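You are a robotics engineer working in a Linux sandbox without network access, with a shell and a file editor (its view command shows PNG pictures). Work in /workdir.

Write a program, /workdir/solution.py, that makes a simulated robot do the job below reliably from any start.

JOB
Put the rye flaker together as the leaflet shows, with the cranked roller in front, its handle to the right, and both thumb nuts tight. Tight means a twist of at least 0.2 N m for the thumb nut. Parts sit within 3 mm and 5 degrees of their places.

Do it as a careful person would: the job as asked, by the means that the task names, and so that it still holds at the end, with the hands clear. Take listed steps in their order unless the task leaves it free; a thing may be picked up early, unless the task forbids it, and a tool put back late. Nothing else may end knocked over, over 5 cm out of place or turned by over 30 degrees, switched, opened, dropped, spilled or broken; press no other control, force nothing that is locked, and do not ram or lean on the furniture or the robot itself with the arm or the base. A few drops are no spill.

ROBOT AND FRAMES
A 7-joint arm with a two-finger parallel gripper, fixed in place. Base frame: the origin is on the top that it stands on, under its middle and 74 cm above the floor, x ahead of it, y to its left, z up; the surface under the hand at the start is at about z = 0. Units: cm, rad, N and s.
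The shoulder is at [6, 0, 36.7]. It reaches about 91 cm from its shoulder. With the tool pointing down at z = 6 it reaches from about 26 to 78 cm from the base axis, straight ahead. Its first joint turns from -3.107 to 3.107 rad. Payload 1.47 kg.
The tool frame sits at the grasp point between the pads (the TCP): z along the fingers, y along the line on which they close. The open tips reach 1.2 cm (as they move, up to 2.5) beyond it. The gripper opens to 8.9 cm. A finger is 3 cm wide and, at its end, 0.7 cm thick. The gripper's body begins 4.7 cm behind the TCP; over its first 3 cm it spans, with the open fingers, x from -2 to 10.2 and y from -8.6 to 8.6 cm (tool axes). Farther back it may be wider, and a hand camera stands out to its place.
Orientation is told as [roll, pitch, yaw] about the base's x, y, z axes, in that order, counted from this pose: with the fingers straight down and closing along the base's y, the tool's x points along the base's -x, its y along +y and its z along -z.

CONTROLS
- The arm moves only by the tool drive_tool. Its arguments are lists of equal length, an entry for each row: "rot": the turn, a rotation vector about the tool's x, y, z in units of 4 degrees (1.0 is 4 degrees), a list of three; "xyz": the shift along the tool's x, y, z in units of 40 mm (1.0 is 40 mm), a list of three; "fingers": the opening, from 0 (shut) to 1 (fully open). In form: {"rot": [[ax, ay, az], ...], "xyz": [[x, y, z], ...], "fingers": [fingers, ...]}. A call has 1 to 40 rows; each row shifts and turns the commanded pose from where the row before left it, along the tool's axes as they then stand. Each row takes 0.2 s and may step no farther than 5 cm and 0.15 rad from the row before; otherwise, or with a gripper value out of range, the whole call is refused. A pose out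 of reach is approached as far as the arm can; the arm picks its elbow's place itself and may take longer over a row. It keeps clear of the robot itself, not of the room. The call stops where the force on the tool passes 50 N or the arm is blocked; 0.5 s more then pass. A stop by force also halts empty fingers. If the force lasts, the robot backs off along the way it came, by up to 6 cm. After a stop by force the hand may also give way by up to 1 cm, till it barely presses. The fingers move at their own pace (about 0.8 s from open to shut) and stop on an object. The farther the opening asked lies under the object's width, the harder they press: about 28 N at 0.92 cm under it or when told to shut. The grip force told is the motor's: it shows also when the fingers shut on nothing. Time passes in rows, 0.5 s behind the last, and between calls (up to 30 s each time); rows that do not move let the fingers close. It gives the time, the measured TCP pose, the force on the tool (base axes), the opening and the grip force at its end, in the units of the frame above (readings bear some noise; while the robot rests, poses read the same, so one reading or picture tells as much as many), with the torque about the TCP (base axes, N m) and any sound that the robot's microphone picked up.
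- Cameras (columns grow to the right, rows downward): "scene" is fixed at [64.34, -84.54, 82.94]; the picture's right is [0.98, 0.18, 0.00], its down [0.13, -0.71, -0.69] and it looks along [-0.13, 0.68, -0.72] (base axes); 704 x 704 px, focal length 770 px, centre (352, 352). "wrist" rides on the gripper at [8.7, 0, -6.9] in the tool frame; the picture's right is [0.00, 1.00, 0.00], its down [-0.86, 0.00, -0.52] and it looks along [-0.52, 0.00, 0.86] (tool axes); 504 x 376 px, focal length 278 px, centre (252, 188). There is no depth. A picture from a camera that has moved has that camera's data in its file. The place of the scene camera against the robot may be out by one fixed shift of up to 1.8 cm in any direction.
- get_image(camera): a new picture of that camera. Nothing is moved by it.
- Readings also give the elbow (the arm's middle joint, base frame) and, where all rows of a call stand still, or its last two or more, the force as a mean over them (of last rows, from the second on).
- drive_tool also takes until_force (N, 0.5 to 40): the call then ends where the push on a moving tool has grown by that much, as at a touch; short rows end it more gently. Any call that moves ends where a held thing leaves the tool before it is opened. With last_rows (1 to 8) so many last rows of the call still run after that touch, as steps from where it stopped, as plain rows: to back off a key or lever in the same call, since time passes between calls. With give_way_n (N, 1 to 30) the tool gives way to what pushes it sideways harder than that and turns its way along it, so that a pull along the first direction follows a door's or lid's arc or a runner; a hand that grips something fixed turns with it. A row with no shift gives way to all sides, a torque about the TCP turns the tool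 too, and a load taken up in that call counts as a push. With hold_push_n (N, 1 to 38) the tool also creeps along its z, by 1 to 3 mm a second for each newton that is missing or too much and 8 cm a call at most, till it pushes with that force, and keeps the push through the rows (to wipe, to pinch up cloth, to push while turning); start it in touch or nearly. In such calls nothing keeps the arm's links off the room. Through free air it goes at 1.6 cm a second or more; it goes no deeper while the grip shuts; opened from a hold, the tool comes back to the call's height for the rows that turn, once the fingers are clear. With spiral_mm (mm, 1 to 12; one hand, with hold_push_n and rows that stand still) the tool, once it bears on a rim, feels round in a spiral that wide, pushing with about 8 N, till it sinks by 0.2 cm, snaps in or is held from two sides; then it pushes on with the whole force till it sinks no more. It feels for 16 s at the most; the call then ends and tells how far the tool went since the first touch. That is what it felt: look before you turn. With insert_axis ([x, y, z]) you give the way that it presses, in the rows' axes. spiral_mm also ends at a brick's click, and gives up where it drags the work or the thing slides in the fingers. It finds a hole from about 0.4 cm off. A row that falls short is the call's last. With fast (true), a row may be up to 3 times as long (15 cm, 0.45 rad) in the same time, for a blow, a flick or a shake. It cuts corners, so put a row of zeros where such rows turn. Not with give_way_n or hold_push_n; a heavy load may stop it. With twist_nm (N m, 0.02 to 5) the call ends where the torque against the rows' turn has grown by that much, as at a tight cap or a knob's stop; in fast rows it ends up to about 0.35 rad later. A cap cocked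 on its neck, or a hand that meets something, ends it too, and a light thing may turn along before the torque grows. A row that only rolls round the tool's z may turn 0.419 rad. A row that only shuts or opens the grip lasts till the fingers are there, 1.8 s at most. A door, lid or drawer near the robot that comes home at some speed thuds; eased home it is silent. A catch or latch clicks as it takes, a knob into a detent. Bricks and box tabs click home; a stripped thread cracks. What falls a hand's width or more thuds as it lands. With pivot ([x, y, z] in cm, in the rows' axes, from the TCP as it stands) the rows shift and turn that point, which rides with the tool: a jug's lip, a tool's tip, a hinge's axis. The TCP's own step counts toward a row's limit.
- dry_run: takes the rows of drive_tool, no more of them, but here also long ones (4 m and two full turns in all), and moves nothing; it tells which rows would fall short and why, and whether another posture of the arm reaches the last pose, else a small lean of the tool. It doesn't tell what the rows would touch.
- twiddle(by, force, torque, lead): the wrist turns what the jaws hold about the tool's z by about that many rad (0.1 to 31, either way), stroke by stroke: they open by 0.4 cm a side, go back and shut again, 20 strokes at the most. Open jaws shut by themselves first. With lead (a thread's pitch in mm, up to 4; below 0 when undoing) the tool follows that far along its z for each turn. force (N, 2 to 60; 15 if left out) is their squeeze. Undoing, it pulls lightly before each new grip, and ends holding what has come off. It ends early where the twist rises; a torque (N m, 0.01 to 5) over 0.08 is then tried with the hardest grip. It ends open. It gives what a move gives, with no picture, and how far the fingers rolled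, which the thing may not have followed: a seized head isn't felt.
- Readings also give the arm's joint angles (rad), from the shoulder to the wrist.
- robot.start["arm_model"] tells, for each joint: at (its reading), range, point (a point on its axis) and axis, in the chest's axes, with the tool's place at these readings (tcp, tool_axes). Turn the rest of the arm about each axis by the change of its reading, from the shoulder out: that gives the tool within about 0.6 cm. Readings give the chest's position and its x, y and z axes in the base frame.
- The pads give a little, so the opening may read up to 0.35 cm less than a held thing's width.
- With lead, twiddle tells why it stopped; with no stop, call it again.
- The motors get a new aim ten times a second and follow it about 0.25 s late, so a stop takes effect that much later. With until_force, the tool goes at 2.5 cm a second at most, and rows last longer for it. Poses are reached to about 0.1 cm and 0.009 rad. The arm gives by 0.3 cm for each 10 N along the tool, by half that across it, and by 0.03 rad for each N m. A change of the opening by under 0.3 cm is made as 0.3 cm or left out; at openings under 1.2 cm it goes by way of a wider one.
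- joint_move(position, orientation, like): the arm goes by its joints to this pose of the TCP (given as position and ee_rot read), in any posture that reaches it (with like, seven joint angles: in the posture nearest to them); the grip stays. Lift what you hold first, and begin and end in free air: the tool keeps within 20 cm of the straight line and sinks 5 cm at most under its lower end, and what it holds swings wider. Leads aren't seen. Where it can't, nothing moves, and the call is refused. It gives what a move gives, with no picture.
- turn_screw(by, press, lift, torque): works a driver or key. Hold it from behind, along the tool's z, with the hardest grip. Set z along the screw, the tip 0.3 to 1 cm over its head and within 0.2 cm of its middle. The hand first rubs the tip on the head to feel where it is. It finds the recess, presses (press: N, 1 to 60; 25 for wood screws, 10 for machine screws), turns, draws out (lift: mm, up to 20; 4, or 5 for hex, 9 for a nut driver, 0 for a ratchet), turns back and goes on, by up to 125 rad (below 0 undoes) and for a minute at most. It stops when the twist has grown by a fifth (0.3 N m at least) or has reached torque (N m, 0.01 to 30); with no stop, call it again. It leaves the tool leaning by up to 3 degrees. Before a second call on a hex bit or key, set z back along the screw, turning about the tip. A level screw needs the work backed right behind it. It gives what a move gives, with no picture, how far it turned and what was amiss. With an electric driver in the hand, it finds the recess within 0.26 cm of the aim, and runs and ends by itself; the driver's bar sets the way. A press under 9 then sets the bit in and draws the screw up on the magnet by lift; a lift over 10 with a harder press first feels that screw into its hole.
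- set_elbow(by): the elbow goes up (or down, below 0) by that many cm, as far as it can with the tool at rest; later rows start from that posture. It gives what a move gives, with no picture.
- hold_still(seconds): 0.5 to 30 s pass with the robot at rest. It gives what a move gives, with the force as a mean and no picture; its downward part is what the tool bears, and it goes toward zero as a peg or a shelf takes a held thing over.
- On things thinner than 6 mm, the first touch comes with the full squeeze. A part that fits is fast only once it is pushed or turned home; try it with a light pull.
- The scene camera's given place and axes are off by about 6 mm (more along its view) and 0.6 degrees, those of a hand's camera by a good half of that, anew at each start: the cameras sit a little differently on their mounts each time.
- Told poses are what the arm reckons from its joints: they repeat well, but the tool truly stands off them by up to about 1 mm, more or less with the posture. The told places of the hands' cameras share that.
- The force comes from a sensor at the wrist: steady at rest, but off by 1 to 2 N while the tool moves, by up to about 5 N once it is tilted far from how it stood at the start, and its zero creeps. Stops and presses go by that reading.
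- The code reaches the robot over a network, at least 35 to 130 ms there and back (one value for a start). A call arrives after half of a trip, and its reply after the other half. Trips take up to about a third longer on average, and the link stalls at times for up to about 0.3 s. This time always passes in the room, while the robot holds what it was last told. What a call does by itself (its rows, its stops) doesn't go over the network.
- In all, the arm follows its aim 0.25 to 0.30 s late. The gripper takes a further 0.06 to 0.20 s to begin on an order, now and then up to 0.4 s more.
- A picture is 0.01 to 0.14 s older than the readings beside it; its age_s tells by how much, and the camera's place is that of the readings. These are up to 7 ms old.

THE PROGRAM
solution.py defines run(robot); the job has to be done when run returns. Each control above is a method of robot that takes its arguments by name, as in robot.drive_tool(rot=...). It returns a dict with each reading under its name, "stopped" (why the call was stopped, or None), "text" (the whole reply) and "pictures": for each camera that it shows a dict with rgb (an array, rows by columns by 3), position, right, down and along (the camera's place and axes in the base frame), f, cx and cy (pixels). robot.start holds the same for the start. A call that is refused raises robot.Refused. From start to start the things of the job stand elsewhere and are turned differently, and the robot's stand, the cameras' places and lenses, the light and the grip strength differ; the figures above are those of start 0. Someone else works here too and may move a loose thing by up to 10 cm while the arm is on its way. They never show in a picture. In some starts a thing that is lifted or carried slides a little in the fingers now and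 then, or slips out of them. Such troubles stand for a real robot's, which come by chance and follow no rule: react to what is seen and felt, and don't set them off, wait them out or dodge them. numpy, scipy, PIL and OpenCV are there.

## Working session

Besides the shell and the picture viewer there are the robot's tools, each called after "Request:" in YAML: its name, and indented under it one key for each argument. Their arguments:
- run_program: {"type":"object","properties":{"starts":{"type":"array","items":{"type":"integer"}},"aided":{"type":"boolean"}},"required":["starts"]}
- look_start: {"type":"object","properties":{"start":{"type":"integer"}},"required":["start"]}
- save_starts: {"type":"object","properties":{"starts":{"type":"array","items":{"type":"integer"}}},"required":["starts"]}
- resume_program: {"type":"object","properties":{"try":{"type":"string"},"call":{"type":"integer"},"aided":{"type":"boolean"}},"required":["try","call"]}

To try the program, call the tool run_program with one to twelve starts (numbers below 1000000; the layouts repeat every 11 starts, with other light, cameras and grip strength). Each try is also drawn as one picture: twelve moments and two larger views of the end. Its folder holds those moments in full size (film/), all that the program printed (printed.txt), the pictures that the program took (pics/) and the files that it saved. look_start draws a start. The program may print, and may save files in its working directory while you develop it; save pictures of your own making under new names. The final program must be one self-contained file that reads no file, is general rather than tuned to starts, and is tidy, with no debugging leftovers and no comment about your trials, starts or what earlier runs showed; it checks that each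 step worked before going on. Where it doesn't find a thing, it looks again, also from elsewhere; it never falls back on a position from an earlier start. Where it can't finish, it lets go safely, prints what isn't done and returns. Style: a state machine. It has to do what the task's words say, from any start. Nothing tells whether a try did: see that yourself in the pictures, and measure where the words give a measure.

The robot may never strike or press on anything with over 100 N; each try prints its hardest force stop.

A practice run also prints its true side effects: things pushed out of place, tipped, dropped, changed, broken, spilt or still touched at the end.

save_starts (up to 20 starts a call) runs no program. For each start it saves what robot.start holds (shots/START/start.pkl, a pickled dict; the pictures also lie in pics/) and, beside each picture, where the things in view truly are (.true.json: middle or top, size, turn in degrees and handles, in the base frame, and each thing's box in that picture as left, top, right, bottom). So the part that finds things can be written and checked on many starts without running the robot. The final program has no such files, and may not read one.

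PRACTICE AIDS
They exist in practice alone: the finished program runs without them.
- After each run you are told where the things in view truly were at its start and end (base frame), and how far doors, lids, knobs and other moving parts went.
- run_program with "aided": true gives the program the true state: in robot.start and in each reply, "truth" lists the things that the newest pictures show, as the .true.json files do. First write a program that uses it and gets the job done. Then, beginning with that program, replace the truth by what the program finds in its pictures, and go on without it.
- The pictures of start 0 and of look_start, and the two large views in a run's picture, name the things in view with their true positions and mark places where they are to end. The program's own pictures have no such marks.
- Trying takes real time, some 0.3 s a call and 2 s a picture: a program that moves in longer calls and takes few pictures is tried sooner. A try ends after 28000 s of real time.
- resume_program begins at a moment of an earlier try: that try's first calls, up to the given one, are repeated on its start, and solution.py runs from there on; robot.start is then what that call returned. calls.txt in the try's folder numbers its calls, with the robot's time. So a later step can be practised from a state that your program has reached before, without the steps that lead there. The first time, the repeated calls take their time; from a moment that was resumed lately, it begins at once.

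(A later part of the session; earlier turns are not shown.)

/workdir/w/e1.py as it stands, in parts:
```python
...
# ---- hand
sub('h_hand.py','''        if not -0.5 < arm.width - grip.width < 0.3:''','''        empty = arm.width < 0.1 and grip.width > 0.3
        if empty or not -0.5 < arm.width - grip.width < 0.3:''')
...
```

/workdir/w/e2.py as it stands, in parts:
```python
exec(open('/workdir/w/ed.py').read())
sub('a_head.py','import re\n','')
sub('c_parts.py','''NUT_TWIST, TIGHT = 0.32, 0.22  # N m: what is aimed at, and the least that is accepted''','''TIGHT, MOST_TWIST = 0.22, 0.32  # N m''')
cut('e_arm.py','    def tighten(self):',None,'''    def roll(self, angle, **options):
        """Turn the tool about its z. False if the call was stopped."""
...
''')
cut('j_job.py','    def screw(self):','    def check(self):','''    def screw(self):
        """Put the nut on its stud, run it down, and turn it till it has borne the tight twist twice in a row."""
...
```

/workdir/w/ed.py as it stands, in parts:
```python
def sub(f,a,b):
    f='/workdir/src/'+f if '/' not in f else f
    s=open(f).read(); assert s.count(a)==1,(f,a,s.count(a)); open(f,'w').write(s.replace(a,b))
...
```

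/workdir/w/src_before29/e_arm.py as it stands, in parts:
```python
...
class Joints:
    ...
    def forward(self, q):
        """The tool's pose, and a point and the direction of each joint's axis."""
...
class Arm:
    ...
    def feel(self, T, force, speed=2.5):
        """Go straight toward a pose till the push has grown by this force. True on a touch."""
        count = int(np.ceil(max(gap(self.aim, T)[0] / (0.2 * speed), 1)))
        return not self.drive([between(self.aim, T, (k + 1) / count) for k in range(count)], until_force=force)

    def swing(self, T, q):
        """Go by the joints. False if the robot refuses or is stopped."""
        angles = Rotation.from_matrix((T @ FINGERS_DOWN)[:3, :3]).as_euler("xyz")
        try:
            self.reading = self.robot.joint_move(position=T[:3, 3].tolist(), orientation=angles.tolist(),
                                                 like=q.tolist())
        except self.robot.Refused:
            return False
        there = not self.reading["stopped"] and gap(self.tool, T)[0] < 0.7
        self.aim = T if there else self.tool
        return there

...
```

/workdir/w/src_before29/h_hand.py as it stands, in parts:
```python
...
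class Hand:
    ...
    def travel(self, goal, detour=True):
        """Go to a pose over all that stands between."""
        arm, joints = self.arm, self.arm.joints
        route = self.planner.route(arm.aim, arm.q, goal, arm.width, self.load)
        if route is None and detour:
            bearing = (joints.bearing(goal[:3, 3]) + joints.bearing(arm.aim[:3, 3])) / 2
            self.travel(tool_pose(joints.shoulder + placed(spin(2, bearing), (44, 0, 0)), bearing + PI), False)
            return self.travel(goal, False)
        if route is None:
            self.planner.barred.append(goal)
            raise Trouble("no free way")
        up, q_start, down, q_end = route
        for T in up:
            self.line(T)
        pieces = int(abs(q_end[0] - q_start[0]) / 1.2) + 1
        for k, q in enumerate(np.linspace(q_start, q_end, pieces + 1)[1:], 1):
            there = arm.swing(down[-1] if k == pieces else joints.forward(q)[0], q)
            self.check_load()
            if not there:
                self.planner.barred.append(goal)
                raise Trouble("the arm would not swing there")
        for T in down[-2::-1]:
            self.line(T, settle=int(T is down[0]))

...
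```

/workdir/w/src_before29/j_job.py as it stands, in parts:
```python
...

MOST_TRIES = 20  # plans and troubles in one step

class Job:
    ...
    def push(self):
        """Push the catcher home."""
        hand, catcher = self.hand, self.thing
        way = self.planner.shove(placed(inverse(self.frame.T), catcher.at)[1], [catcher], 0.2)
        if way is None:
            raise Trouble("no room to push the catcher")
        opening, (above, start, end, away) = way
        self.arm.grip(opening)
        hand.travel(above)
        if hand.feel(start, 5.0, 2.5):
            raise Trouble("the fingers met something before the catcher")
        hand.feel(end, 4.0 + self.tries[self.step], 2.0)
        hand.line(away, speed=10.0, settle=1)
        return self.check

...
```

```bash
cd /workdir && python3 - <<'E'
exec(open('/workdir/w/ed.py').read())
sub('e_arm.py','''    def swing(self, T, q):
        """Go by the joints. False if the robot refuses or is stopped."""''','''    def swing(self, T, q, halvings=3):
        """Go by the joints, in shorter pieces if the robot refuses. False if it does not get there."""''')
sub('e_arm.py','''        except self.robot.Refused:
            return False
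        there''','''        except self.robot.Refused:
            half = (self.q + q) / 2
            pieces = ((self.joints.forward(half)[0], half), (T, q))
            return halvings > 0 and all(self.swing(*piece, halvings - 1) for piece in pieces)
        there''')
sub('h_hand.py','''int(abs(q_end[0] - q_start[0]) / 1.2) + 1''','''int(np.abs((q_end - q_start) * (1, 1, 1, 1, 0.7, 1, 0.2)).max() / 1.2) + 1''')
sub('j_job.py','MOST_TRIES = 20','MOST_TRIES = 40')
sub('j_job.py','''        hand.feel(end, 4.0 + self.tries[self.step], 2.0)''','''        self.tries["push"] += 1
        hand.feel(end, min(3.0 + 2 * self.tries["push"], 20.0), 2.0)''')
E
cat w/crops.py | head -40; python3 build.py w/dbg.py; for s in 43 36 37 38 40; do echo $s; grep -nE "twidd|twist_nm" runs/027_start$s/log.txt | cut -c1-170 | awk '{print $2,$3,$4,$5,$6,$7,$8,$9,$10,$11,$12,$13,$(NF-12),$(NF-11),$(NF-10),$(NF-9),$(NF-8),$(NF-7),$(NF-6),$(NF-5)}' | head -22; done | head -70
```

```text
exec(open('/workdir/w/L.py').read())
CASES=[('023_start23','panel',(52.5,-16.2,1.6),75,108),('023_start23','nut',(29.5,-28.3,1.2),231,236),('023_start23','hopper',(36.7,-34.8,2.3),274,312),('023_start23','plate',(31.4,-13.7,3.2),322,327),
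('023_start13','cranked roller',(42.3,-11.3,4.7),23,57),('023_start13','panel',(61.2,5.0,1.6),80,83),('023_start13','keeper',(59.4,3.6,2.5),98,141),('023_start13','nut',(49.9,-0.3,1.1),202,207),('023_start13','nut',(25.1,4.0,2.1),219,255),
('023_start1007','cranked roller',(23.2,-36.8,4.5),24,29),('023_start1007','panel',(38.3,-36.5,1.6),84,87),('023_start1027','cranked roller',(48.5,-2.6,7.4),23,59),('023_start1027','panel',(73.2,10.5,3.7),94,131),('023_start1027','nut',(49.9,6.1,2.7),226,268),('023_start1027','plate',(45.2,13.2,3.3),339,344),('023_start1027','plain roller',(53.1,-8.8,2),68,73),('023_start23','hopper',(1.9,-24.9,3.6),253,270),('023_start13','plain roller',(55.9,-17.4,2),66,71)]
if sys.argv[0].endswith('crops.py'):
  ims=[]
  for run,kind,at,a,b in CASES:
    sh=load(run+'/'); best=[]
    for i in range(a,min(b,a+5)):
        v=view(sh[i]); P=np.array([at],float)
        if v.sees(P)[0] and v.within(v.project(P),40)[0]: best.append((np.linalg.norm(v.eye-at)+15*v.camera[2,2]*-1,i,v))
    if not best: ims.append(np.zeros((250,250,3),np.uint8)); continue
    _,i,v=min(best,key=lambda t:t[0]); c=v.project(np.array(at,float)); r=v.f*max(6,SHAPES[kind].radius*1.4)/np.linalg.norm(v.eye-at)
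    M=np.array([[125/r,0,125-c[0]*125/r],[0,125/r,125-c[1]*125/r]]); im=cv2.warpAffine(np.ascontiguousarray(v.rgb[:,:,::-1]),M,(250,250),flags=cv2.INTER_CUBIC)
    cv2.putText(im,'%d %s %d'%(len(ims),kind[:7],i),(3,14),0,.5,(0,255,255)); ims.append(im)
  cv2.imwrite('/workdir/w/a.png',np.vstack([np.hstack(ims[i:i+6]) for i in range(0,18,6)]))
43
twidd 0 {'by': 22.0, 'force': 20.0, 'torque': 0.32, 'lead': 0.8} t 649.3 F [ 0.7 -0.6 -0.3] w 3.89 0.0
twidd 0 {'by': 22.0, 'force': 20.0, 'torque': 0.32, 'lead': 0.8} t 710.4 F [ 0.8 -0.3 -0.8] w 3.83 0.1
drive 22 {'twist_nm': 0.22} t 725.5 [44.21 11.2 15.31] F [ 0.6 in row 19: the torque grew by the
drive 3 {'twist_nm': 0.32} t 727.2 [44.22 11.2 15.31] F [ 1.4 727.2 [44.22 11.2 15.31] F [ 1.4 -0.1
drive 22 {'twist_nm': 0.22} t 738.2 [44.24 11.16 15.31] F [-0.3 -0.4 in row 3: the torque grew by the
drive 3 {'twist_nm': 0.32} t 739.8 [44.25 11.17 15.31] F [ 0.3 739.8 [44.25 11.17 15.31] F [ 0.3 -0.5
twidd 0 {'by': 22.0, 'force': 20.0, 'torque': 0.32, 'lead': 0.8} t 865.3 F [ 0.2 -0.5 -0.9] w 3.89 0.1
twidd 0 {'by': 22.0, 'force': 20.0, 'torque': 0.32, 'lead': 0.8} t 925.9 [ 0.3 -0.5 -1. ] w 3.89 0.0
drive 22 {'twist_nm': 0.22} t 940.7 [49.12 -1.68 15.3 ] F [ in row 12: the torque grew by the
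drive 3 {'twist_nm': 0.32} t 941.8 [49.1 -1.7 15.29] F [ 0.3 in row 3: the torque grew by the
drive 22 {'twist_nm': 0.22} t 951.4 [48.98 -1.47 15.31] F [-1. 0. in row 2: the torque grew by the
drive 3 {'twist_nm': 0.32} t 953.1 [49.04 -1.46 15.32] F [-0.2 -0.5 in row 3: the torque grew by the
36
twidd 0 {'by': 22.0, 'force': 20.0, 'torque': 0.32, 'lead': 0.8} t 571.8 F [ 0.3 -0.6 -0.4] w 3.88 0.0
twidd 0 {'by': 22.0, 'force': 20.0, 'torque': 0.32, 'lead': 0.8} t 631.9 F [ 0.1 -0.7 -0.5] w 3.88 0.0
drive 22 {'twist_nm': 0.22} t 647.6 [35.69 37.21 15.34] F [ 2.4 647.6 [35.69 37.21 15.34] F [ 2.4 1.8
drive 22 {'twist_nm': 0.22} t 661.2 [35.58 37.14 15.35] F [ 0.7 in row 15: the torque grew by the
drive 3 {'twist_nm': 0.32} t 662.4 [35.59 37.17 15.34] F [ 0.8 in row 3: the torque grew by the
drive 22 {'twist_nm': 0.22} t 672.4 [35.63 37.26 15.36] F [ 2.6 in row 3: the torque grew by the
drive 3 {'twist_nm': 0.32} t 674.0 [35.59 37.41 15.37] F [ 2.8 674.0 [35.59 37.41 15.37] F [ 2.8 2.3
twidd 0 {'by': 22.0, 'force': 20.0, 'torque': 0.32, 'lead': 0.8} t 942.2 F [ 0.5 -0.4 -0.9] w 3.88 0.0
twidd 0 {'by': 22.0, 'force': 20.0, 'torque': 0.32, 'lead': 0.8} t 1002.9 F [ 0.8 -0.3 -0.5] w 3.88 0.0
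drive 22 {'twist_nm': 0.22} t 1016.3 [42.95 25.72 15.31] F [ 1.1 in row 11: the torque grew by the
drive 3 {'twist_nm': 0.32} t 1017.9 [42.95 25.73 15.3 ] F [ [42.95 25.73 15.3 ] F [ 0.3 -0.6
drive 22 {'twist_nm': 0.22} t 1027.5 [42.93 25.78 15.35] F [ 1. in row 3: the torque grew by the
drive 3 {'twist_nm': 0.32} t 1029.1 [42.95 25.78 15.34] F [ 0.9 1029.1 [42.95 25.78 15.34] F [ 0.9 -0.3
37
twidd 0 {'by': 22.0, 'force': 20.0, 'torque': 0.32, 'lead': 0.8} t 627.1 15.53] F [-0.1 0.2 0.1] w 3.88 0.1
twidd 0 {'by': 22.0, 'force': 20.0, 'torque': 0.32, 'lead': 0.8} t 687.3 15.33] F [-0.4 0.2 0.2] w 3.88 0.1
drive 22 {'twist_nm': 0.22} t 703.1 [54.31 -2.87 15.31] F [-5.7 -4.2 t 703.1 [54.31 -2.87 15.31] F [-5.7 -4.2
drive 22 {'twist_nm': 0.22} t 718.6 [54.37 -2.7 15.29] F [-0.7 -0.2 in row 19: the torque grew by the
drive 3 {'twist_nm': 0.32} t 720.1 [54.38 -2.68 15.3 ] F [-0.1 720.1 [54.38 -2.68 15.3 ] F [-0.1 0.1
drive 22 {'twist_nm': 0.22} t 731.0 [54.45 -2.56 15.29] F [-0.1 1.6 in row 3: the torque grew by the
drive 3 {'twist_nm': 0.32} t 732.5 [54.47 -2.65 15.27] F [ 0.1 732.5 [54.47 -2.65 15.27] F [ 0.1 -0.1
twidd 0 {'by': 22.0, 'force': 20.0, 'torque': 0.32, 'lead': 0.8} t 829.3 ] F [-0.1 0.3 0.2] w 3.88 0.1
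twidd 0 {'by': 22.0, 'force': 20.0, 'torque': 0.32, 'lead': 0.8} t 889.2 15.35] F [-0.2 0.6 -0.1] w 3.88 0.1
drive 22 {'twist_nm': 0.22} t 905.0 [52.7 10.66 15.31] F [-0.7 -4.2 t 905.0 [52.7 10.66 15.31] F [-0.7 -4.2
drive 22 {'twist_nm': 0.22} t 920.4 [52.68 10.84 15.28] F [-1.3 1.1 in row 21: the torque grew by the
drive 3 {'twist_nm': 0.32} t 921.9 [52.71 10.8 15.29] F [-0.9 0.2 t 921.9 [52.71 10.8 15.29] F [-0.9 0.2
drive 22 {'twist_nm': 0.22} t 934.3 [52.78 10.89 15.31] F [-1.1 1.3 in row 7: the torque grew by the
drive 3 {'twist_nm': 0.32} t 935.9 [52.83 10.86 15.31] F [ 2.4 935.9 [52.83 10.86 15.31] F [ 2.4 -0.2
38
twidd 0 {'by': 22.0, 'force': 20.0, 'torque': 0.32, 'lead': 0.8} t 822.0 15.67] F [-0.1 -0.6 -0.9] w 3.88 0.1
twidd 0 {'by': 22.0, 'force': 20.0, 'torque': 0.32, 'lead': 0.8} t 882.5 15.55] F [-0.1 -0.5 -1.3] w 3.85 0.1
drive 22 {'twist_nm': 0.22} t 897.5 [ 38.15 -44.72 15.35] F [ stopped in row 17: the torque grew by
drive 3 {'twist_nm': 0.32} t 899.1 [ 38.13 -44.72 15.36] F [-0.3 899.1 [ 38.13 -44.72 15.36] F [-0.3 -0.2
drive 22 {'twist_nm': 0.22} t 909.9 [ 38.19 -44.67 15.44] F [-1.8 stopped in row 3: the torque grew by
drive 3 {'twist_nm': 0.32} t 911.5 [ 38.26 -44.68 15.43] F [ [ 38.26 -44.68 15.43] F [ 0.4 -3.6
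twidd 0 {'by': 22.0, 'force': 20.0, 'torque': 0.32, 'lead': 0.8} t 1012.2 F [-0.4 -0.5 -1. ] w 3.85 0.1
twidd 0 {'by': 22.0, 'force': 20.0, 'torque': 0.32, 'lead': 0.8} t 1072.1 15.49] F [-0.8 0.1 -0.8] w 3.85 0.1
drive 22 {'twist_nm': 0.22} t 1088.2 [ 27.02 -36.89 15.42] F [-3.8 1088.2 [ 27.02 -36.89 15.42] F [-3.8 -2.2
drive 22 {'twist_nm': 0.22} t 1103.1 [ 27.06 -36.84 15.36] F [-0.4 stopped in row 16: the torque grew by
drive 3 {'twist_nm': 0.32} t 1104.7 [ 27.07 -36.84 15.37] F [ [ 27.07 -36.84 15.37] F [ 1.6 0.2
drive 22 {'twist_nm': 0.22} t 1115.6 [ 27.05 -36.9 15.35] F [-1.1 stopped in row 3: the torque grew by
drive 3 {'twist_nm': 0.32} t 1116.7 [ 27.05 -36.91 15.34] F [-0.5 stopped in row 3: the torque grew by
40
twidd 0 {'by': 22.0, 'force': 20.0, 'torque': 0.32, 'lead': 0.8} t 697.1 15.46] F [-0.1 -0.5 -0.4] w 3.89 0.1
twidd 0 {'by': 22.0, 'force': 20.0, 'torque': 0.32, 'lead': 0.8} t 757.7 F [ 0. 0.1 -0.1] w 3.89 0.1
drive 22 {'twist_nm': 0.22} t 771.9 [ 59.29 -26.73 15.37] F [ stopped in row 11: the torque grew by
drive 3 {'twist_nm': 0.32} t 773.0 [ 59.29 -26.74 15.37] F [ in row 3: the torque grew by the
drive 22 {'twist_nm': 0.22} t 782.6 [ 59.21 -26.75 15.39] F [-0.5 stopped in row 3: the torque grew by
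drive 3 {'twist_nm': 0.32} t 784.2 [ 59.29 -26.69 15.39] F [ [ 59.29 -26.69 15.39] F [ 0.5 -0.5
twidd 0 {'by': 22.0, 'force': 20.0, 'torque': 0.32, 'lead': 0.8} t 883.0 F [ 0.1 -0.4 -0.1] w 3.84 0.2
twidd 0 {'by': 22.0, 'force': 20.0, 'torque': 0.32, 'lead': 0.8} t 944.0 F [ 0.2 -0.2 -0.1] w 3.84 0.2
drive 22 {'twist_nm': 0.22} t 958.4 [ 49.95 -36.71 15.37] F [ stopped in row 16: the torque grew by
drive 3 {'twist_nm': 0.32} t 960.1 [ 49.99 -36.6 15.33] F [ [ 49.99 -36.6 15.33] F [ 2. 0.8
drive 22 {'twist_nm': 0.22} t 970.5 [ 50.02 -36.62 15.37] F [-0.2 stopped in row 3: the torque grew by
drive 3 {'twist_nm': 0.32} t 972.1 [ 50.05 -36.62 15.36] F [ [ 50.05 -36.62 15.36] F [ 1.7 -3.2
```

```bash
cd /workdir && cat src/d_vision.py
```

```text
# ---------------------------------------------------------------- pictures and edge fitting

# Ranges of warmth, greenness and brightness, each against the table's.
PAINTS = {
    "table": ((-0.14, 0.12), (-0.05, 0.05), (-0.9, 0.6)),
    "black": ((0.1, 0.58), (-0.1, 0.05), (-9, -0.1)),
    "pale": ((0.22, 0.64), (-0.08, 0.04), (-0.5, 9)),
    "wood": ((0.65, 1.35), (-0.02, 0.11), (-1.0, 9)),
    "bronze": ((0.5, 9), (0.085, 0.4), (-9, 9)),
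    "green": ((0.1, 0.75), (0.12, 9), (-9, 9)),
    "copper": ((0.4, 9), (-9, -0.025), (-9, 9)),
    "red": ((0.3, 9), (-9, -0.07), (-9, 9)),
    "blue": ((-9, 0.12), (-9, -0.035), (-9, 9)),
}
GLARE = {"pale": (240, 225, 0), "bronze": (240, 225, 0), "copper": (240, 0, 0)}  # shine hides the colour from here on


class View:
    """A picture and its camera. mount (a pose) corrects the told place of a hand camera."""

    def __init__(self, picture, mount=None, blockers=()):
        self.rgb = np.asarray(picture["rgb"], np.uint8)
        axes = np.array([picture["right"], picture["down"], picture["along"]], float).T
        self.told = pose(picture["position"], Rotation.from_matrix(axes).as_matrix())
        self.mount = np.eye(4) if mount is None else mount
        self.f = float(picture["f"])
        self.centre = np.array([picture["cx"], picture["cy"]], float) - 0.5
        self.size = np.array(self.rgb.shape[1::-1])
        self.blockers = list(blockers)
        root = np.sqrt(self.rgb.astype(np.float32) / 255)
        grey = root.mean(2, keepdims=True)
        colour = cv2.GaussianBlur(root - grey, (0, 0), 0.8)
        self.tones = cv2.GaussianBlur(grey, (0, 0), 0.5)[..., None] + 2.0 * colour

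    @property
    def camera(self):
        return self.told @ self.mount

    @property
    def eye(self):
        return self.camera[:3, 3]

    def colours(self):
        logs = np.log(cv2.GaussianBlur(self.rgb.astype(np.float32), (0, 0), 0.7) + 8)
        colours = logs @ np.float32([[1, -1 / 2, 1 / 3], [0, 1, 1 / 3], [-1, -1 / 2, 1 / 3]])
        warmth = colours[..., 0]
        return colours - np.median(colours[warmth < np.percentile(warmth, 5) + 0.1], axis=0)

    def paint(self, name):
        low, high = np.array(PAINTS[name]).T
        glare = np.all(self.rgb > GLARE.get(name, 255), axis=2)
        return (cv2.inRange(self.colours, low, high) > 0) | glare

    def table_points(self):
        """Places where the table's top shows."""
        patches = ndimage.label(ndimage.binary_opening(self.paint("table"), iterations=3))[0]
        large = np.bincount(patches.ravel()) > 1500
        large[0] = False
        return self.on_level(np.argwhere(large[patches][::4, ::4])[:, ::-1] * 4, 0)[:, :2]

    def uncovered(self, others):
        """The pixels that show neither the hand nor the others."""
        mask = np.zeros(self.rgb.shape[:2], np.uint8)
        for shape, T in self.blockers + list(others):
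            for solid in shape.solids:
                corners = placed(T, solid.corners)
                if np.any((corners - self.eye) @ self.camera[:3, 2] > 1):
                    outline = cv2.convexHull(np.clip(self.project(corners), -1e4, 1e4).astype(np.int32))
                    cv2.fillConvexPoly(mask, outline, 1)
        mask[[0, -1]] = mask[:, [0, -1]] = 1
        return cv2.dilate(mask, np.ones((5, 5))) == 0

    def project(self, points):
        q = placed(inverse(self.camera), points)
        return self.centre + self.f * q[..., :2] / np.maximum(q[..., 2:], 1e-3)

    def within(self, pixels, margin=0):
        return np.all((pixels >= margin) & (pixels <= self.size - 1 - margin), axis=-1)

    def rays(self, pixels):
        q = np.concatenate([(pixels - self.centre) / self.f, np.ones_like(pixels[..., :1])], -1)
        return q @ self.camera[:3, :3].T

    def on_level(self, pixels, z):
        rays = self.rays(np.asarray(pixels, float))
        return self.eye + rays * (z - self.eye[2]) / np.minimum(rays[..., 2:], -1e-3)

    def sees(self, points, others=(), grown=0.15):
        """Which points are in the picture and hidden neither by the hand nor by the others."""
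        seen = self.within(self.project(points), 4)
        for shape, T in self.blockers + list(others):
            back = inverse(T)
            eye, local = placed(back, self.eye), placed(back, points)
            way = local - eye
            t = np.clip(way @ (shape.middle - eye) / np.sum(way * way, 1), 0, 1)
            near = seen & (np.linalg.norm(eye + t[:, None] * way - shape.middle, axis=1) < shape.radius + 0.5)
            if near.any():
                seen[near] = shape.crossing(eye, local[near], grown) >= 1
        return seen


def pick(image, pixels):
    """The image's values at places between its pixels."""
    flat = pixels.reshape(-1, 2).astype(np.float32)
    count = len(flat)
    flat = np.vstack([flat, np.zeros((1024 - count % 1024, 2), np.float32)]).reshape(-1, 1024, 2)
    values = cv2.remap(image, flat, None, cv2.INTER_LINEAR, borderMode=cv2.BORDER_REPLICATE)
    return values.reshape((-1,) + image.shape[2:])[:count].reshape(pixels.shape[:-1] + image.shape[2:])


def visible_edges(shape, T, view, others=()):
    """The edge points (in the shape's own axes) that the view shows, with their tangents."""
    eye = placed(inverse(T), view.eye)
    points, tangents = shape.edges(eye)
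    way = points - eye
    far = np.linalg.norm(way, axis=1)
    keep = np.abs(np.sum(way * tangents, 1)) < 0.94 * far
    keep &= view.within(view.project(placed(T, points)), 4)
    keep[keep] = shape.crossing(eye, points[keep], -0.004) >= 1 - 0.01 / far[keep]
    keep[keep] = view.sees(placed(T, points[keep]), others)
    return points[keep], tangents[keep]


def find_edges(view, points, tangents, reach):
    """Look across the expected edges. Gives their normals, where they are found, and how clearly."""
    pixels = view.project(points)
    along = view.project(points + 0.01 * tangents) - pixels
    along /= np.linalg.norm(along, axis=1, keepdims=True) + 1e-9
    normals = along[:, ::-1] * (1, -1)
    steps = np.arange(-np.ceil(reach) - 1.5, np.ceil(reach) + 1.51, 0.5)
    grid = pixels[:, None] + steps[:, None] * normals[:, None]
    profile = sum(pick(view.tones, grid + k * along[:, None]) for k in (-1.2, 0, 1.2)) / 3
    slope = np.linalg.norm(profile[:, 2:] - profile[:, :-2], axis=2)
    before, here, after, steps = slope[:, :-2], slope[:, 1:-1], slope[:, 2:], steps[2:-2]
    merit = np.sqrt(here) * ((here >= before) & (here > after)) * np.exp(-(steps / reach) ** 2)
    rows, best = np.arange(len(points)), merit.argmax(1)
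    b, h, a = before[rows, best], here[rows, best], after[rows, best]
    offset = steps[best] + np.clip(0.25 * (b - a) / (b - 2 * h + a - 1e-9), -0.25, 0.25)
    clear = np.clip((h - 0.015) / 0.05, 0, 1) * (merit[rows, best] > 0)
    return normals, pixels + offset[:, None] * normals, clear


DOUBTFUL, LIKELY, SURE = 0.42, 0.58, 0.74  # scores of a search

# How far a thing may be off, along and about x, y and z.
ON_TABLE = (3.0, 3.0, 0.02, 0.001, 0.001, 0.5)
ANYHOW = (1.0, 1.0, 0.5, 0.2, 0.2, 0.3)
IN_SLOT = (0.3, 0.05, 0.02, 0.001, 0.001, 0.005)
IN_SEAT = (0.2, 0.2, 0.2, 0.03, 0.03, 0.03)
IN_HAND = (0.3, 0.04, 0.1, 0.005, 0.04, 0.005)
SAGGED = (0.001, 0.001, 0.3, 0.001, 0.001, 0.001)
SLIPPED = (0.3, 0.01, 0.5, 0.002, 0.1, 0.002)
MOUNT_PLAY = (0.3, 0.3, 0.3, 0.005, 0.005, 0.005)


def nudged(T, twist):
    return T @ pose(twist[:3], turned(twist[3:]))


def fit(shape, T, views, others=(), slack=0.6, play=ON_TABLE, about=None, calibrate=False):
    """Move a shape till its edges lie on those in the pictures.

    slack: how far from their places the edges are looked for at first.
    play: how far it may be off along and about the axes of the pose `about` (upright if left out).
    With calibrate the camera's mount is fitted too. Gives the pose and the share of edges found.
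    """
    about = pose(T[:3, 3]) if about is None else about
    rest = inverse(about) @ T
    stiff = 1 / np.r_[play, MOUNT_PLAY if calibrate else np.full(6, 1e-6)] ** 2
    total, mount = np.zeros(12), views[0].mount
    start = mount.copy()
    for share in (1.0, 0.8, 0.55, 0.35, 0.2, 0.0):
        found = []
        for view in views:
            points, tangents = visible_edges(shape, T, view, others)
            if len(points):
                world = placed(T, points)
                reach = max(2.0, share * slack * view.f / np.linalg.norm(world.mean(0) - view.eye))
                found.append((view, points, reach) + find_edges(view, world, tangents @ T[:3, :3].T, reach))
        if not found:
            return T, 0.0
        for _ in range(3):
            H, g = np.diag(stiff), -stiff * total
            for view, points, reach, normals, targets, clear in found:
                world = placed(T, points)
                q = placed(inverse(view.camera), world)
                miss = np.sum(normals * (targets - view.project(world)), 1)
                pull = np.c_[normals, -np.sum(normals * q[:, :2], 1) / q[:, 2]] * view.f / q[:, 2:]
                own = pull @ view.camera[:3, :3].T @ about[:3, :3]
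                J = np.hstack([own, np.cross(placed(inverse(about), world), own), -pull, np.cross(pull, q)])
                weight = 0.25 * clear / (1 + (miss / max(0.6, 0.3 * reach)) ** 2)
                H += J.T @ (J * weight[:, None])
                g += J.T @ (weight * miss)
            total += np.linalg.solve(H, g)
            T = nudged(about, total[:6]) @ rest
            if calibrate:
                mount[:] = nudged(start, total[6:])
    return T, agreement(shape, T, views, others)


def tally(shape, T, views, others):
    """How many of a shape's edge points the pictures show in their place, and how many they should."""
    hits = count = 0
    for view in views:
        points, tangents = visible_edges(shape, T, view, others)
        if len(points):
            world = placed(T, points)
            allowed = max(1.3, 0.07 * view.f / np.linalg.norm(world - view.eye, axis=1).mean())
            normals, targets, clear = find_edges(view, world, tangents @ T[:3, :3].T, 2 * allowed)
            miss = np.sum(normals * (targets - view.project(world)), 1)
            hits += np.sum(clear * np.exp(-(miss / allowed) ** 4))
            count += len(points)
    return hits, count


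def agreement(shape, T, views, others=()):
    hits, count = tally(shape, T, views, others)
    return hits / max(count, 30)


def traced(shape, T, view, others):
    """A copy of a placed shape whose edges are the ones that this picture shows on it."""
    dx, dy = (cv2.Sobel(view.tones, -1, *order) for order in ((1, 0), (0, 1)))
    pixels = np.argwhere(cv2.Canny(np.int16(1000 * dx), np.int16(1000 * dy), 120, 200))[:, ::-1].astype(float)
    dx, dy = pick(dx, pixels), pick(dy, pixels)
    heading = np.arctan2(2 * np.sum(dx * dy, 1), np.sum(dx * dx - dy * dy, 1)) / 2
    tangents = np.c_[-np.sin(heading), np.cos(heading)] @ view.camera[:3, :2].T
    _, pixels, clear = find_edges(view, view.eye + view.rays(pixels), tangents, 1.0)
    far = shape.crossing(placed(inverse(T), view.eye), placed(inverse(T), view.eye + view.rays(pixels)), 0.1)
    points = view.eye + view.rays(pixels) * np.minimum(far, 99.0)[:, None]
    good = np.isfinite(far) & (clear > 0.5) & view.sees(points, others)
    across, along = (np.flatnonzero(good & ((np.abs(np.sin(heading)) > 0.5) == way)) for way in (True, False))
    keep = np.r_[across, along[::len(along) // (len(across) + 1) + 1]]  # edges across the picture tell of a slide
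    found = copy.copy(shape)
    found.solids, found.points, found.tangents = [], placed(inverse(T), points[keep]), tangents[keep] @ T[:3, :3]
    return found


def best_of(fits):
    return max(fits, key=lambda found: found[1])


def evidence(shape, T, views, others):
    """The edges that speak for a pose less those that speak against it."""
    hits, count = tally(shape, T, views, others)
    return 2 * hits - count


def likeliest(shape, fits, views, others):
    """The best of some fits; of those that are nearly as good, the one that accounts for most edges."""
    close = [found for found in fits if found[1] >= 0.85 * best_of(fits)[1]]
    return max(close, key=lambda found: evidence(shape, found[0], views, others))


def coloured(kind, T, views, others):
    """The share of a placed thing's visible body that shows its colour."""
    points = placed(T, SHAPES[kind].filling)
    shown = np.concatenate([pick(np.float32(view.paint(COLOURS[kind])), view.project(points[view.sees(points, others)]))
                            for view in views])
    return shown.sum() / (len(shown) + 3)


def likeness(kind, T, views, others):
    """A score for a pose that counts both edges and colour, whatever lies round the thing."""
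    return np.sqrt(agreement(SHAPES[kind], T, views, others) * coloured(kind, T, views, others))


class Search:
    """Looks for a kind of thing in some views: first by its colour and outline, then by its edges."""

    def __init__(self, kind, views, others=()):
        self.kind, self.shape, self.others = kind, SHAPES[kind], list(others)
        self.layers = {}
        for view in views:
            table = view.paint("table")
            own = 0.3 * ~table + 0.7 * view.paint(COLOURS[kind])
            mark = view.paint(MARKS[kind][0]) if kind in MARKS else table
            layers = np.dstack([np.ones_like(own), own, table, mark]) * view.uncovered(others)[..., None]
            self.layers[view] = layers.astype(np.float32)
        self.rim = 0.5 + 0.1 * self.shape.radius
        points = np.random.default_rng(0).uniform(self.shape.low - self.rim, self.shape.high + self.rim, (6000, 3))
        outside = self.shape.distance(points) / self.rim
        self.inner, self.outer = points[outside < 0][:60], points[(outside > 0.4) & (outside < 1)][:200]

    def best_views(self, T):
        """The few views that show most of a thing at this pose."""
        shown = {view: pick(layers, view.project(placed(T, self.inner)))[:, 0].mean() ** 2
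                 / np.linalg.norm(view.eye - T[:3, 3]) for view, layers in self.layers.items()}
        return sorted(shown, key=shown.get)[-4:]

    def shares(self, views, points_for, shifts):
        """For each shift, the shares of the points that show the thing's colour, the table and the mark."""
        total = np.full((len(shifts), 4), (4.0, 0, 0, 0))
        for view in views:
            total += pick(self.layers[view], view.project(points_for(view) + shifts[:, None])).sum(1)
        return (total[:, 1:] / total[:, :1]).T

    def match(self, views, T, shifts=np.zeros((1, 3))):
        """How well the thing's colour lies inside its outline and the table's round it."""
        def around(view):
            missed = np.isinf(self.shape.crossing(placed(inverse(T), view.eye), self.outer, 0.3 * self.rim))
            return placed(T, self.outer[missed])

        score = self.shares(views, lambda view: placed(T, self.inner), shifts)[0]
        score *= 0.3 + 0.7 * self.shares(views, around, shifts)[1]
        if self.kind in MARKS:
            spot = placed(T, circle(np.array(MARKS[self.kind][1]), UP, 0.4, 12)[0])
            score *= 0.65 + 0.5 * self.shares(views, lambda view: spot, shifts)[2]
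        return score

    def has_gone(self, T):
        """Whether the table shows where the thing should be."""
        return self.shares(self.layers, lambda view: placed(T, self.inner), np.zeros((1, 3)))[1, 0] > 0.65

    def settle(self, T, slack, play=ON_TABLE):
        """Fit the edges from this pose on; the score counts both edges and colour."""
        views = self.best_views(T)
        T, edges = fit(self.shape, T, views, self.others, slack, play)
        return T, np.sqrt(edges * self.match(views, T)[0])

    def likeliest(self, fits):
        return likeliest(self.shape, fits, self.best_views(best_of(fits)[0]), self.others)

    def near(self, at, lie):
        """The best pose near a place, lying in this way, and its score."""
        steps = np.linspace(-1, 1, 11) * (0.5 + 0.45 * self.shape.radius)
        shifts = np.array([(x, y, 0) for x in steps for y in steps])
        turns = TURNS[self.kind] if abs(lie[2, 2]) > 0.9 else 1
        views, tried = self.best_views(pose(at) @ lie), []
        for yaw in np.arange(0, 2 * PI / turns, self.rim / self.shape.radius):
            T = upright(at[0], at[1], yaw) @ lie
            scores = self.match(views, T, shifts)
            tried.append((scores.max(), yaw, shifted(T, shifts[scores.argmax()])))
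        tried.sort(key=lambda t: -t[0])
        best, yaws = (tried[0][2], 0.0), []
        for score, yaw, T in tried:
            fresh = all(abs(wrap((yaw - y) * turns)) / turns > 0.6 for y in yaws)
            if score > max(0.25, 0.7 * tried[0][0]) and fresh and len(yaws) < 4:
                yaws.append(yaw)
                best = best_of([best, self.settle(T, 0.8 * self.rim)])
        return best

    def among(self, cells, ways):
        """The best pose, lying in one of these ways, at the cells that have most of the thing's colour."""
        cloud = np.array([placed(spin(2, 2.4 * k) @ ways[k % len(ways)], p) for k, p in enumerate(self.inner[:24])])
        ring = circle(np.zeros(3), UP, self.shape.radius + 2, 12)[0]
        votes = self.shares(self.layers, lambda view: cloud, cells)[0]
        votes *= np.minimum(0.3 + self.shares(self.layers, lambda view: ring, cells)[1], 1)
        best = (np.eye(4), 0.0)
        for _ in range(5):
            if best[1] > SURE or votes.max() < 0.25:
                break
            at = cells[votes.argmax()]
            best = best_of([best, self.likeliest([self.near(at, lie) for lie in ways])])
            votes[np.linalg.norm(cells - at, axis=1) < self.shape.radius] = 0
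        return best


class Hunt:
    """Looks for a fallen thing that may lie on or against others, in any turn.

    Its colour in the views carves out a hull in space. Poses are bred to fit into that hull, and the
    best of them are fitted by their edges.
    """

    def __init__(self, kind, views, things):
        self.kind, self.shape, self.views = kind, SHAPES[kind], views
        self.others = [(thing.shape, thing.T) for thing in things]
        alike = [(thing.shape, thing.T) for thing in things
                 if COLOURS[kind] in (COLOURS[thing.kind], {"frame": "black"}.get(thing.kind))]
        self.own = [np.float32(np.maximum(view.paint(COLOURS[kind]) & view.uncovered(alike),
                                          0.6 * (~view.paint("table") & view.uncovered(self.others))))
                    for view in views]
        self.rng = np.random.default_rng(0)

    def carve(self, masks, low, high, step):
        """For each cell of a box, the share of the views onto it in which it shows on the mask."""
        grid = np.stack(np.meshgrid(*(np.arange(a, b, step) for a, b in zip(low, high)), indexing="ij"), -1)
        points = grid.reshape(-1, 3)
        pixels = [view.project(points) for view in self.views]
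        shown = np.array([pick(mask, at) * view.within(at) for mask, view, at in zip(masks, self.views, pixels)])
        some, hull = shown.sum(0) > 1.1, np.zeros(len(points))
        seen = np.array([view.sees(points[some], self.others, 0.0) for view in self.views])
        hull[some] = ((shown[:, some] * seen).sum(0) / (seen.sum(0) + 0.5)) ** 2
        return hull.reshape(grid.shape[:3])

    def places(self, cells):
        """The three places over these cells that have most of the thing's colour."""
        low, high = cells.min(0) + 0.5 * UP, cells.max(0) + 17 * UP
        hull = ndimage.gaussian_filter(self.carve(self.own, low, high, 1.0), 0.2 * self.shape.radius, mode="constant")
        over = np.round(cells - low)[:, :2].astype(int).clip(0, np.array(hull.shape[:2]) - 1)
        columns = hull[over[:, 0], over[:, 1]]
        for _ in range(3):
            k, z = np.unravel_index(columns.argmax(), columns.shape)
            yield cells[k] + (z + 0.5) * UP
            columns[np.linalg.norm(cells - cells[k], axis=1) < self.shape.radius + 2] = 0

    def breed(self, at):
        """Poses near this place that lie low and fill the hull well, the best first."""
        shape, radius, rng, count = self.shape, self.shape.radius, self.rng, 300
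        step, low, high = radius / 16, np.maximum(at - 1.8 * radius, (-MAP, -MAP, 0)), at + 1.8 * radius
        hull, pivot = self.carve(self.own, low, high, step), shape.filling.mean(0)
        shell = rng.uniform(shape.low - 4 * step, shape.high + 4 * step, (3000, 3))
        shell = shell[np.abs(shape.distance(shell) - 3 * step) < step][:80]
        terms = [(1.0, hull, np.vstack([shape.filling, rng.permutation(shape.probes)[:60]])), (-0.55, hull, shell)]
        if self.kind in MARKS:
            paint, spot = MARKS[self.kind]
            masks = [np.float32(view.paint(paint)) for view in self.views]
            terms.append((0.4, self.carve(masks, low, high, step), circle(np.array(spot), UP, 0.4, 12)[0]))
        turns, shifts = Rotation.random(count, random_state=0).as_matrix(), np.tile(at, (count, 1))
        for blur in (3.0, 2.0, 1.2, 0.7):
            soft = [(w, ndimage.gaussian_filter(cells, blur, mode="constant"), body) for w, cells, body in terms]
            merit = np.full(count, -np.inf)
            for attempt in range(50):
                size = (attempt > 0) * blur * rng.exponential(0.6, (count, 1))
                R = Rotation.from_rotvec(0.1 * size * rng.normal(size=(count, 3))).as_matrix() @ turns
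                t = np.clip(shifts + step * size * rng.normal(size=(count, 3)), low, high)
                fill = -0.05 * t[:, 2] / radius
                for weight, cells, body in soft:
                    places = (R @ (body - pivot).T + (t - low)[..., None]) / step
                    fill += weight * ndimage.map_coordinates(cells, places.transpose(1, 0, 2), order=1).mean(1)
                better = fill > merit
                turns[better], shifts[better], merit[better] = R[better], t[better], fill[better]
        return [pose(shifts[k], turns[k]) @ pose(-pivot) for k in np.argsort(-merit)]

    def settle(self, T):
        for slack in (0.15 * self.shape.radius, 0.4):
            T, _ = fit(self.shape, T, self.views, self.others, slack, ANYHOW, pose(placed(T, self.shape.middle)))
        return right_way_up(self.kind, T), likeness(self.kind, T, self.views, self.others)

    def near(self, at):
        """The best pose near a place, and its score."""
        starts, filling = [], self.shape.filling
        for T in self.breed(at):
            fresh = all(self.shape.distance(placed(inverse(U) @ T, filling)).max() > 0.1 * self.shape.radius
                        for U in starts)
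            if fresh and len(starts) < 8:
                starts.append(T)
        return likeliest(self.shape, [self.settle(T) for T in starts], self.views, self.others)
```

```bash
cd /workdir && python3 w/crops.py && (python3 w/t38.py 0 4 5 6 8 9 > w/o1.txt 2>&1 & python3 w/t38.py 10 11 12 13 15 17 > w/o2.txt 2>&1; wait; cat w/o1.txt w/o2.txt | grep -E "^==| lie|'ok'|nopark" | cut -c1-150)
```

```text
== 0 panel [ 55.35 -15.72   1.42] axes [ 0.   -1.    0.01] radius 52 seating 10
 lie [0. 0. 1. 0.] 8
 lie [ 0.  -1.   0.   0.2] 104
== 4 cranked roller [43.83 -7.8   4.04] axes [0.69 0.4  0.61] radius 39 seating 16
 lie [0.   0.55 0.84 5.87] 16
== 5 panel [58.65  4.21  1.61] axes [ 0.01 -1.    0.03] radius 53 seating 10
 lie [0. 0. 1. 0.] 8
 lie [ 0.  -1.   0.   0.2] 104
    (5.6, 'ok') 8
== 10 panel [ 37.25 -34.89   5.66] axes [-0.9  -0.43  0.04] radius 47 seating 10
 lie [0. 0. 1. 0.] 24
 lie [ 0.  -1.   0.   0.2] 36
== 11 cranked roller [45.19 -4.57  7.68] axes [-0.15 -0.99 -0.02] radius 39 seating 16
 lie [ 0.   -1.   -0.02  1.94] 51
    (3.0, 'ok') 14
    (4.0, 'ok') 15
== 12 panel [75.75 11.8   3.61] axes [-0.79 -0.62  0.01] radius 71 seating 10
 lie [0. 0. 1. 0.] 0
 lie [ 0.  -1.   0.   0.2] 48
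    (5.6, 'nopark') 2
    (5.6, 'ok') 13
== 13 nut [49.3   6.64  2.48] axes [-0.64 -0.77  0.  ] radius 44 seating 12
 lie [0. 0. 1. 0.] 16
 lie [-1.    0.    0.    1.26] 0
== 15 plain roller [53.13 -8.84  1.92] axes [0. 0. 1.] radius 48 seating 16
 lie [0.   0.   1.   1.93] 52
    (3.0, 'ok') 2
    (4.0, 'ok') 6
== 17 plain roller [ 56.08 -17.36   1.93] axes [-0.  0.  1.] radius 53 seating 16
 lie [0.   0.   1.   1.93] 52
```

View /workdir/w/a.png

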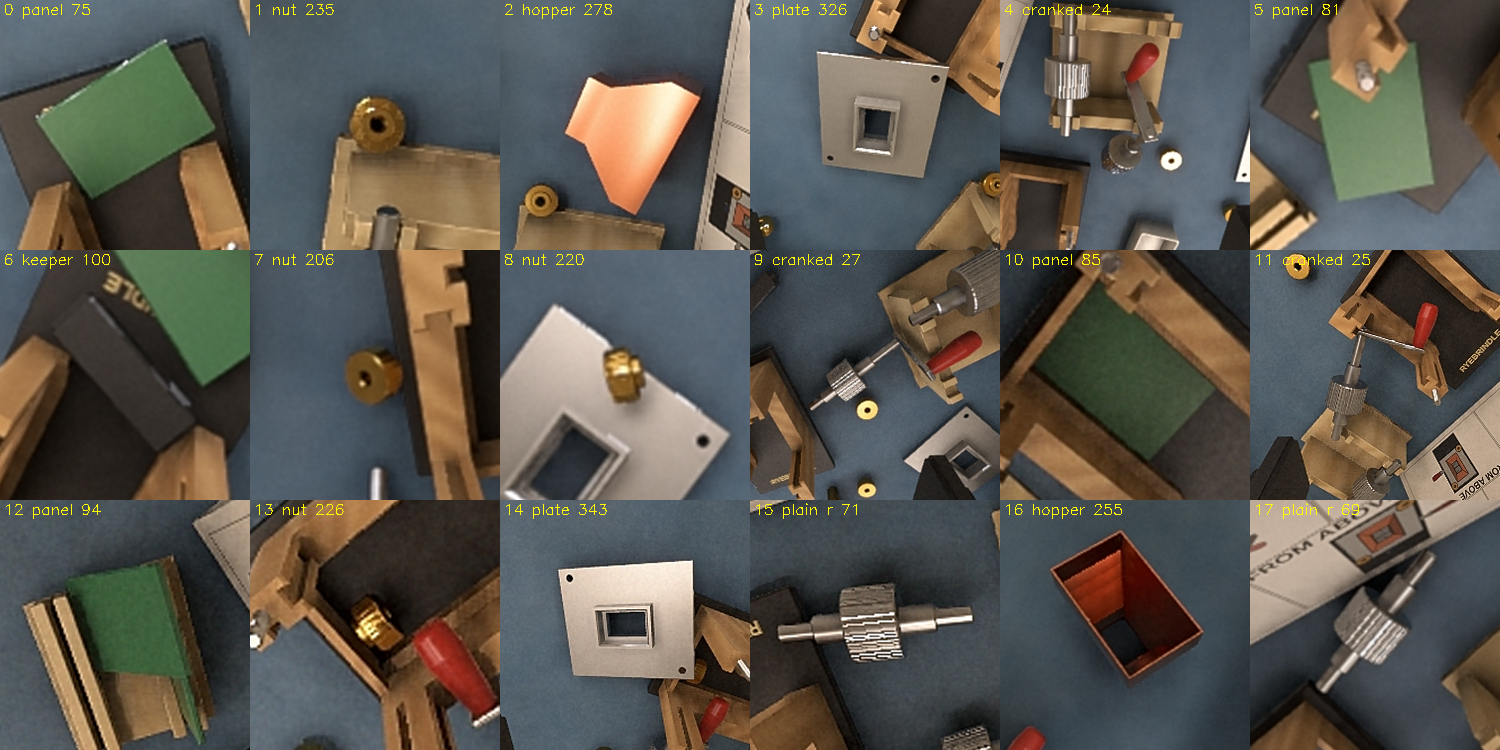

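```bash
cd /workdir && ls runs | tr '\n' ' ' && for f in runs/*/log.txt; do if ! grep -q '!! drop' $f; then grep -H -B3 "has left the fingers\|not in the fingers as" $f | grep -E "^runs.*(drive|joint|>>>)" | cut -c6-175; fi; done | head -70
```

```text
002_start3 003_start3 004_start9 005_start4 005_start7 006_start0 007_start0 007_start1 007_start10 007_start2 007_start3 007_start4 007_start5 007_start6 007_start7 007_start8 007_start9 008_start0 009_start0 010_start0 010_start3 011_start0 012_start0 013_start0 013_start3 014_start0 014_start1 014_start7 015_start0 015_start1 016_start10 016_start2 016_start3 016_start4 016_start5 016_start6 016_start7 016_start9 017_start10 017_start6 017_start8 018_start2 018_start3 018_start4 018_start9 019_start23 023_start1007 023_start1027 023_start13 023_start23 024_start30 024_start31 024_start32 024_start33 024_start34 024_start35 025_start30 026_start30 027_start36 027_start37 027_start38 027_start39 027_start40 027_start43 028_start39 013_start3/log.txt-84 drive 4  t 157.8 [43.18 17.45  7.25] F [ 0.2 -0.1 -2.8] w 1.61 28.0 q   
013_start3/log.txt-85 drive 6  t 159.7 [43.14 17.34 17.1 ] F [ 0.2 -0.2 -0.4] w 0.49 0.1 q  stopped in row 5: the held thing left the tool; the commanded pose is now the 
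013_start3/log.txt:>>> trouble: the bearing has left the fingers
014_start7/log.txt-171 drive 4  t 293.8 [ 16.03 -58.98   7.25] F [ 0.2  0.5 -2.5] w 1.6 20.4 q   
014_start7/log.txt-172 drive 9  t 296.9 [ 15.64 -57.16  25.4 ] F [0.2 0.7 0.3] w 0.36 0.1 q  stopped in row 9: the held thing left the tool; the commanded pose is now the
014_start7/log.txt:>>> trouble: the bearing has left the fingers
017_start8/log.txt:>>> trouble: the nut is not in the fingers as it should be
024_start34/log.txt-122 drive 3  t 237.9 [64.46 -5.81  5.48] F [-0.1 -0.2 -3.4] w 1.6 21.9 q   
024_start34/log.txt-123 drive 4  t 239.5 [64.45 -5.81 13.52] F [-0.2 -0.2 -0.1] w 0.32 0.1 q  stopped in row 4: the held thing left the tool; the commanded pose is now th
024_start34/log.txt:>>> trouble: the bearing has left the fingers
027_start36/log.txt-376 drive 3  t 696.1 [28.22 19.51  5.03] F [ 0.  -0.9 -1.4] w 2.58 28.4 q   
027_start36/log.txt-377 drive 5  t 697.9 [28.23 19.49 14.19] F [ 0.2 -0.9 -0.4] w 1.36 0.0 q  stopped in row 5: the held thing left the tool; the commanded pose is now th
027_start36/log.txt:>>> trouble: the nut has left the fingers
027_start38/log.txt-68 drive 4  t 142.1 [ 66.32 -51.97  13.45] F [ 0.2  0.2 -0.2] w 4.4 0.1 q  stopped in row 4: the held thing left the tool; the commanded pose is now t
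027_start38/log.txt:>>> trouble: the catcher has left the fingers
027_start38/log.txt-406 drive 3  t 649.7 [  9.62 -23.78   5.6 ] F [-0.3 -0.5 -3.7] w 3.88 28.0 q   
027_start38/log.txt-407 drive 5  t 651.4 [  9.68 -23.73  14.69] F [-0.3 -0.5 -0.9] w 2.73 0.0 q  stopped in row 5: the held thing left the tool; the commanded pose is now
027_start38/log.txt:>>> trouble: the plate has left the fingers
027_start39/log.txt-153 drive 3  t 270.7 [ 72.31 -25.44   5.74] F [-0.2 -0.1 -2.8] w 1.61 28.2 q   
027_start39/log.txt-154 drive 4  t 272.0 [ 72.34 -25.52  12.94] F [-0.4 -0.2  1.1] w 0.32 0.1 q  stopped in row 4: the held thing left the tool; the commanded pose is now
027_start39/log.txt:>>> trouble: the bearing has left the fingers
027_start39/log.txt-232 drive 4  t 393.2 [ 61.04 -20.    13.52] F [-0.1 -0.4 -2.9] w 1.61 28.1 q   
027_start39/log.txt-233 joint 0  t 394.9 [ 55.73 -26.15  16.75] F [-1.9 -4.2  1.8] w 0.37 0.1 q [-0.5  0.5 -0.   1.8 -0.   0.8 -1. ] the held thing left the tool; the com
027_start39/log.txt:>>> trouble: the bearing has left the fingers
```

```bash
cd /workdir && cat w/o1.txt w/o2.txt | cut -c1-130 | head -70; git -C /workdir status 2>/dev/null | head -1; diff -q src w/src_before29
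```

```text
== 0 panel [ 55.35 -15.72   1.42] axes [ 0.   -1.    0.01] radius 52 seating 10
 lie [0. 0. 1. 0.] 8
    (7.9, 'arm') 8
 lie [ 0.  -1.   0.   0.2] 104
    (5.6, "['frame/b', 'frame/f', 'holder/b', 'panel/b']") 3
    (5.6, "['frame/b', 'frame/f', 'panel/b']") 5
    (5.6, "['frame/b', 'frame/f']") 59
    (5.6, "['frame/b']") 4
    (5.6, "['frame/f', 'panel/b']") 1
    (5.6, 'arm') 4
    (5.6, 'ik') 2
    (7.9, "['frame/b', 'frame/f']") 10
    (7.9, "['frame/f']") 6
    (7.9, 'arm') 8
    (7.9, 'ik') 2
== 4 cranked roller [43.83 -7.8   4.04] axes [0.69 0.4  0.61] radius 39 seating 16
 lie [0.   0.55 0.84 5.87] 16
    (4.0, "['frame/b', 'frame/f', 'rest/f']") 2
    (4.0, "['frame/b', 'plain roller/f', 'rest/f']") 1
    (4.0, "['frame/b', 'rest/f']") 2
    (4.0, "['plain roller/f', 'rest/f']") 5
    (4.0, 'arm') 6
== 5 panel [58.65  4.21  1.61] axes [ 0.01 -1.    0.03] radius 53 seating 10
 lie [0. 0. 1. 0.] 8
    (7.9, 'ik') 8
 lie [ 0.  -1.   0.   0.2] 104
    (5.6, "['frame/b', 'frame/f', 'leaflet/b']") 1
    (5.6, "['frame/b', 'frame/f']") 39
    (5.6, "['frame/b']") 4
    (5.6, "['frame/f']") 4
    (5.6, 'arm') 22
    (5.6, 'ok') 8
    (7.9, "['frame/b', 'frame/f', 'panel/b']") 1
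    (7.9, "['frame/b', 'frame/f']") 11
    (7.9, 'arm') 6
    (7.9, 'ik') 8
Traceback (most recent call last):
  File "/workdir/w/t38.py", line 9, in <module>
    pickle.dump(E.make_out(kind,np.array(at)).T,open(f,'wb'))
                ^^^^^^^^^^^^^^^^^^^^^^^^^^^^^^^
AttributeError: 'NoneType' object has no attribute 'T'
== 10 panel [ 37.25 -34.89   5.66] axes [-0.9  -0.43  0.04] radius 47 seating 10
 lie [0. 0. 1. 0.] 24
    (0.4, 'ik') 24
 lie [ 0.  -1.   0.   0.2] 36
    (5.6, "['frame/b', 'frame/f', 'plain roller/b', 'rest/b']") 1
    (5.6, "['frame/b', 'frame/f', 'plain roller/b']") 2
    (5.6, "['frame/b', 'frame/f']") 30
    (5.6, 'arm') 3
== 11 cranked roller [45.19 -4.57  7.68] axes [-0.15 -0.99 -0.02] radius 39 seating 16
 lie [ 0.   -1.   -0.02  1.94] 51
    (3.0, "['frame/b', 'frame/f']") 3
    (3.0, "['frame/b']") 2
    (3.0, 'arm') 2
    (3.0, 'ik') 5
    (3.0, 'ok') 14
    (4.0, "['frame/b', 'frame/f']") 4
    (4.0, "['frame/f']") 2
    (4.0, "['rest/b']") 2
    (4.0, 'arm') 2
    (4.0, 'ok') 15
== 12 panel [75.75 11.8   3.61] axes [-0.79 -0.62  0.01] radius 71 seating 10
 lie [0. 0. 1. 0.] 0
 lie [ 0.  -1.   0.   0.2] 48
    (5.6, "['holder/f']") 12
    (5.6, "['panel/f']") 16
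    (5.6, '[]') 5
    (5.6, 'nopark') 2
    (5.6, 'ok') 13
== 13 nut [49.3   6.64  2.48] axes [-0.64 -0.77  0.  ] radius 44 seating 12
Files src/e_arm.py and w/src_before29/e_arm.py differ
Files src/h_hand.py and w/src_before29/h_hand.py differ
Files src/j_job.py and w/src_before29/j_job.py differ
```

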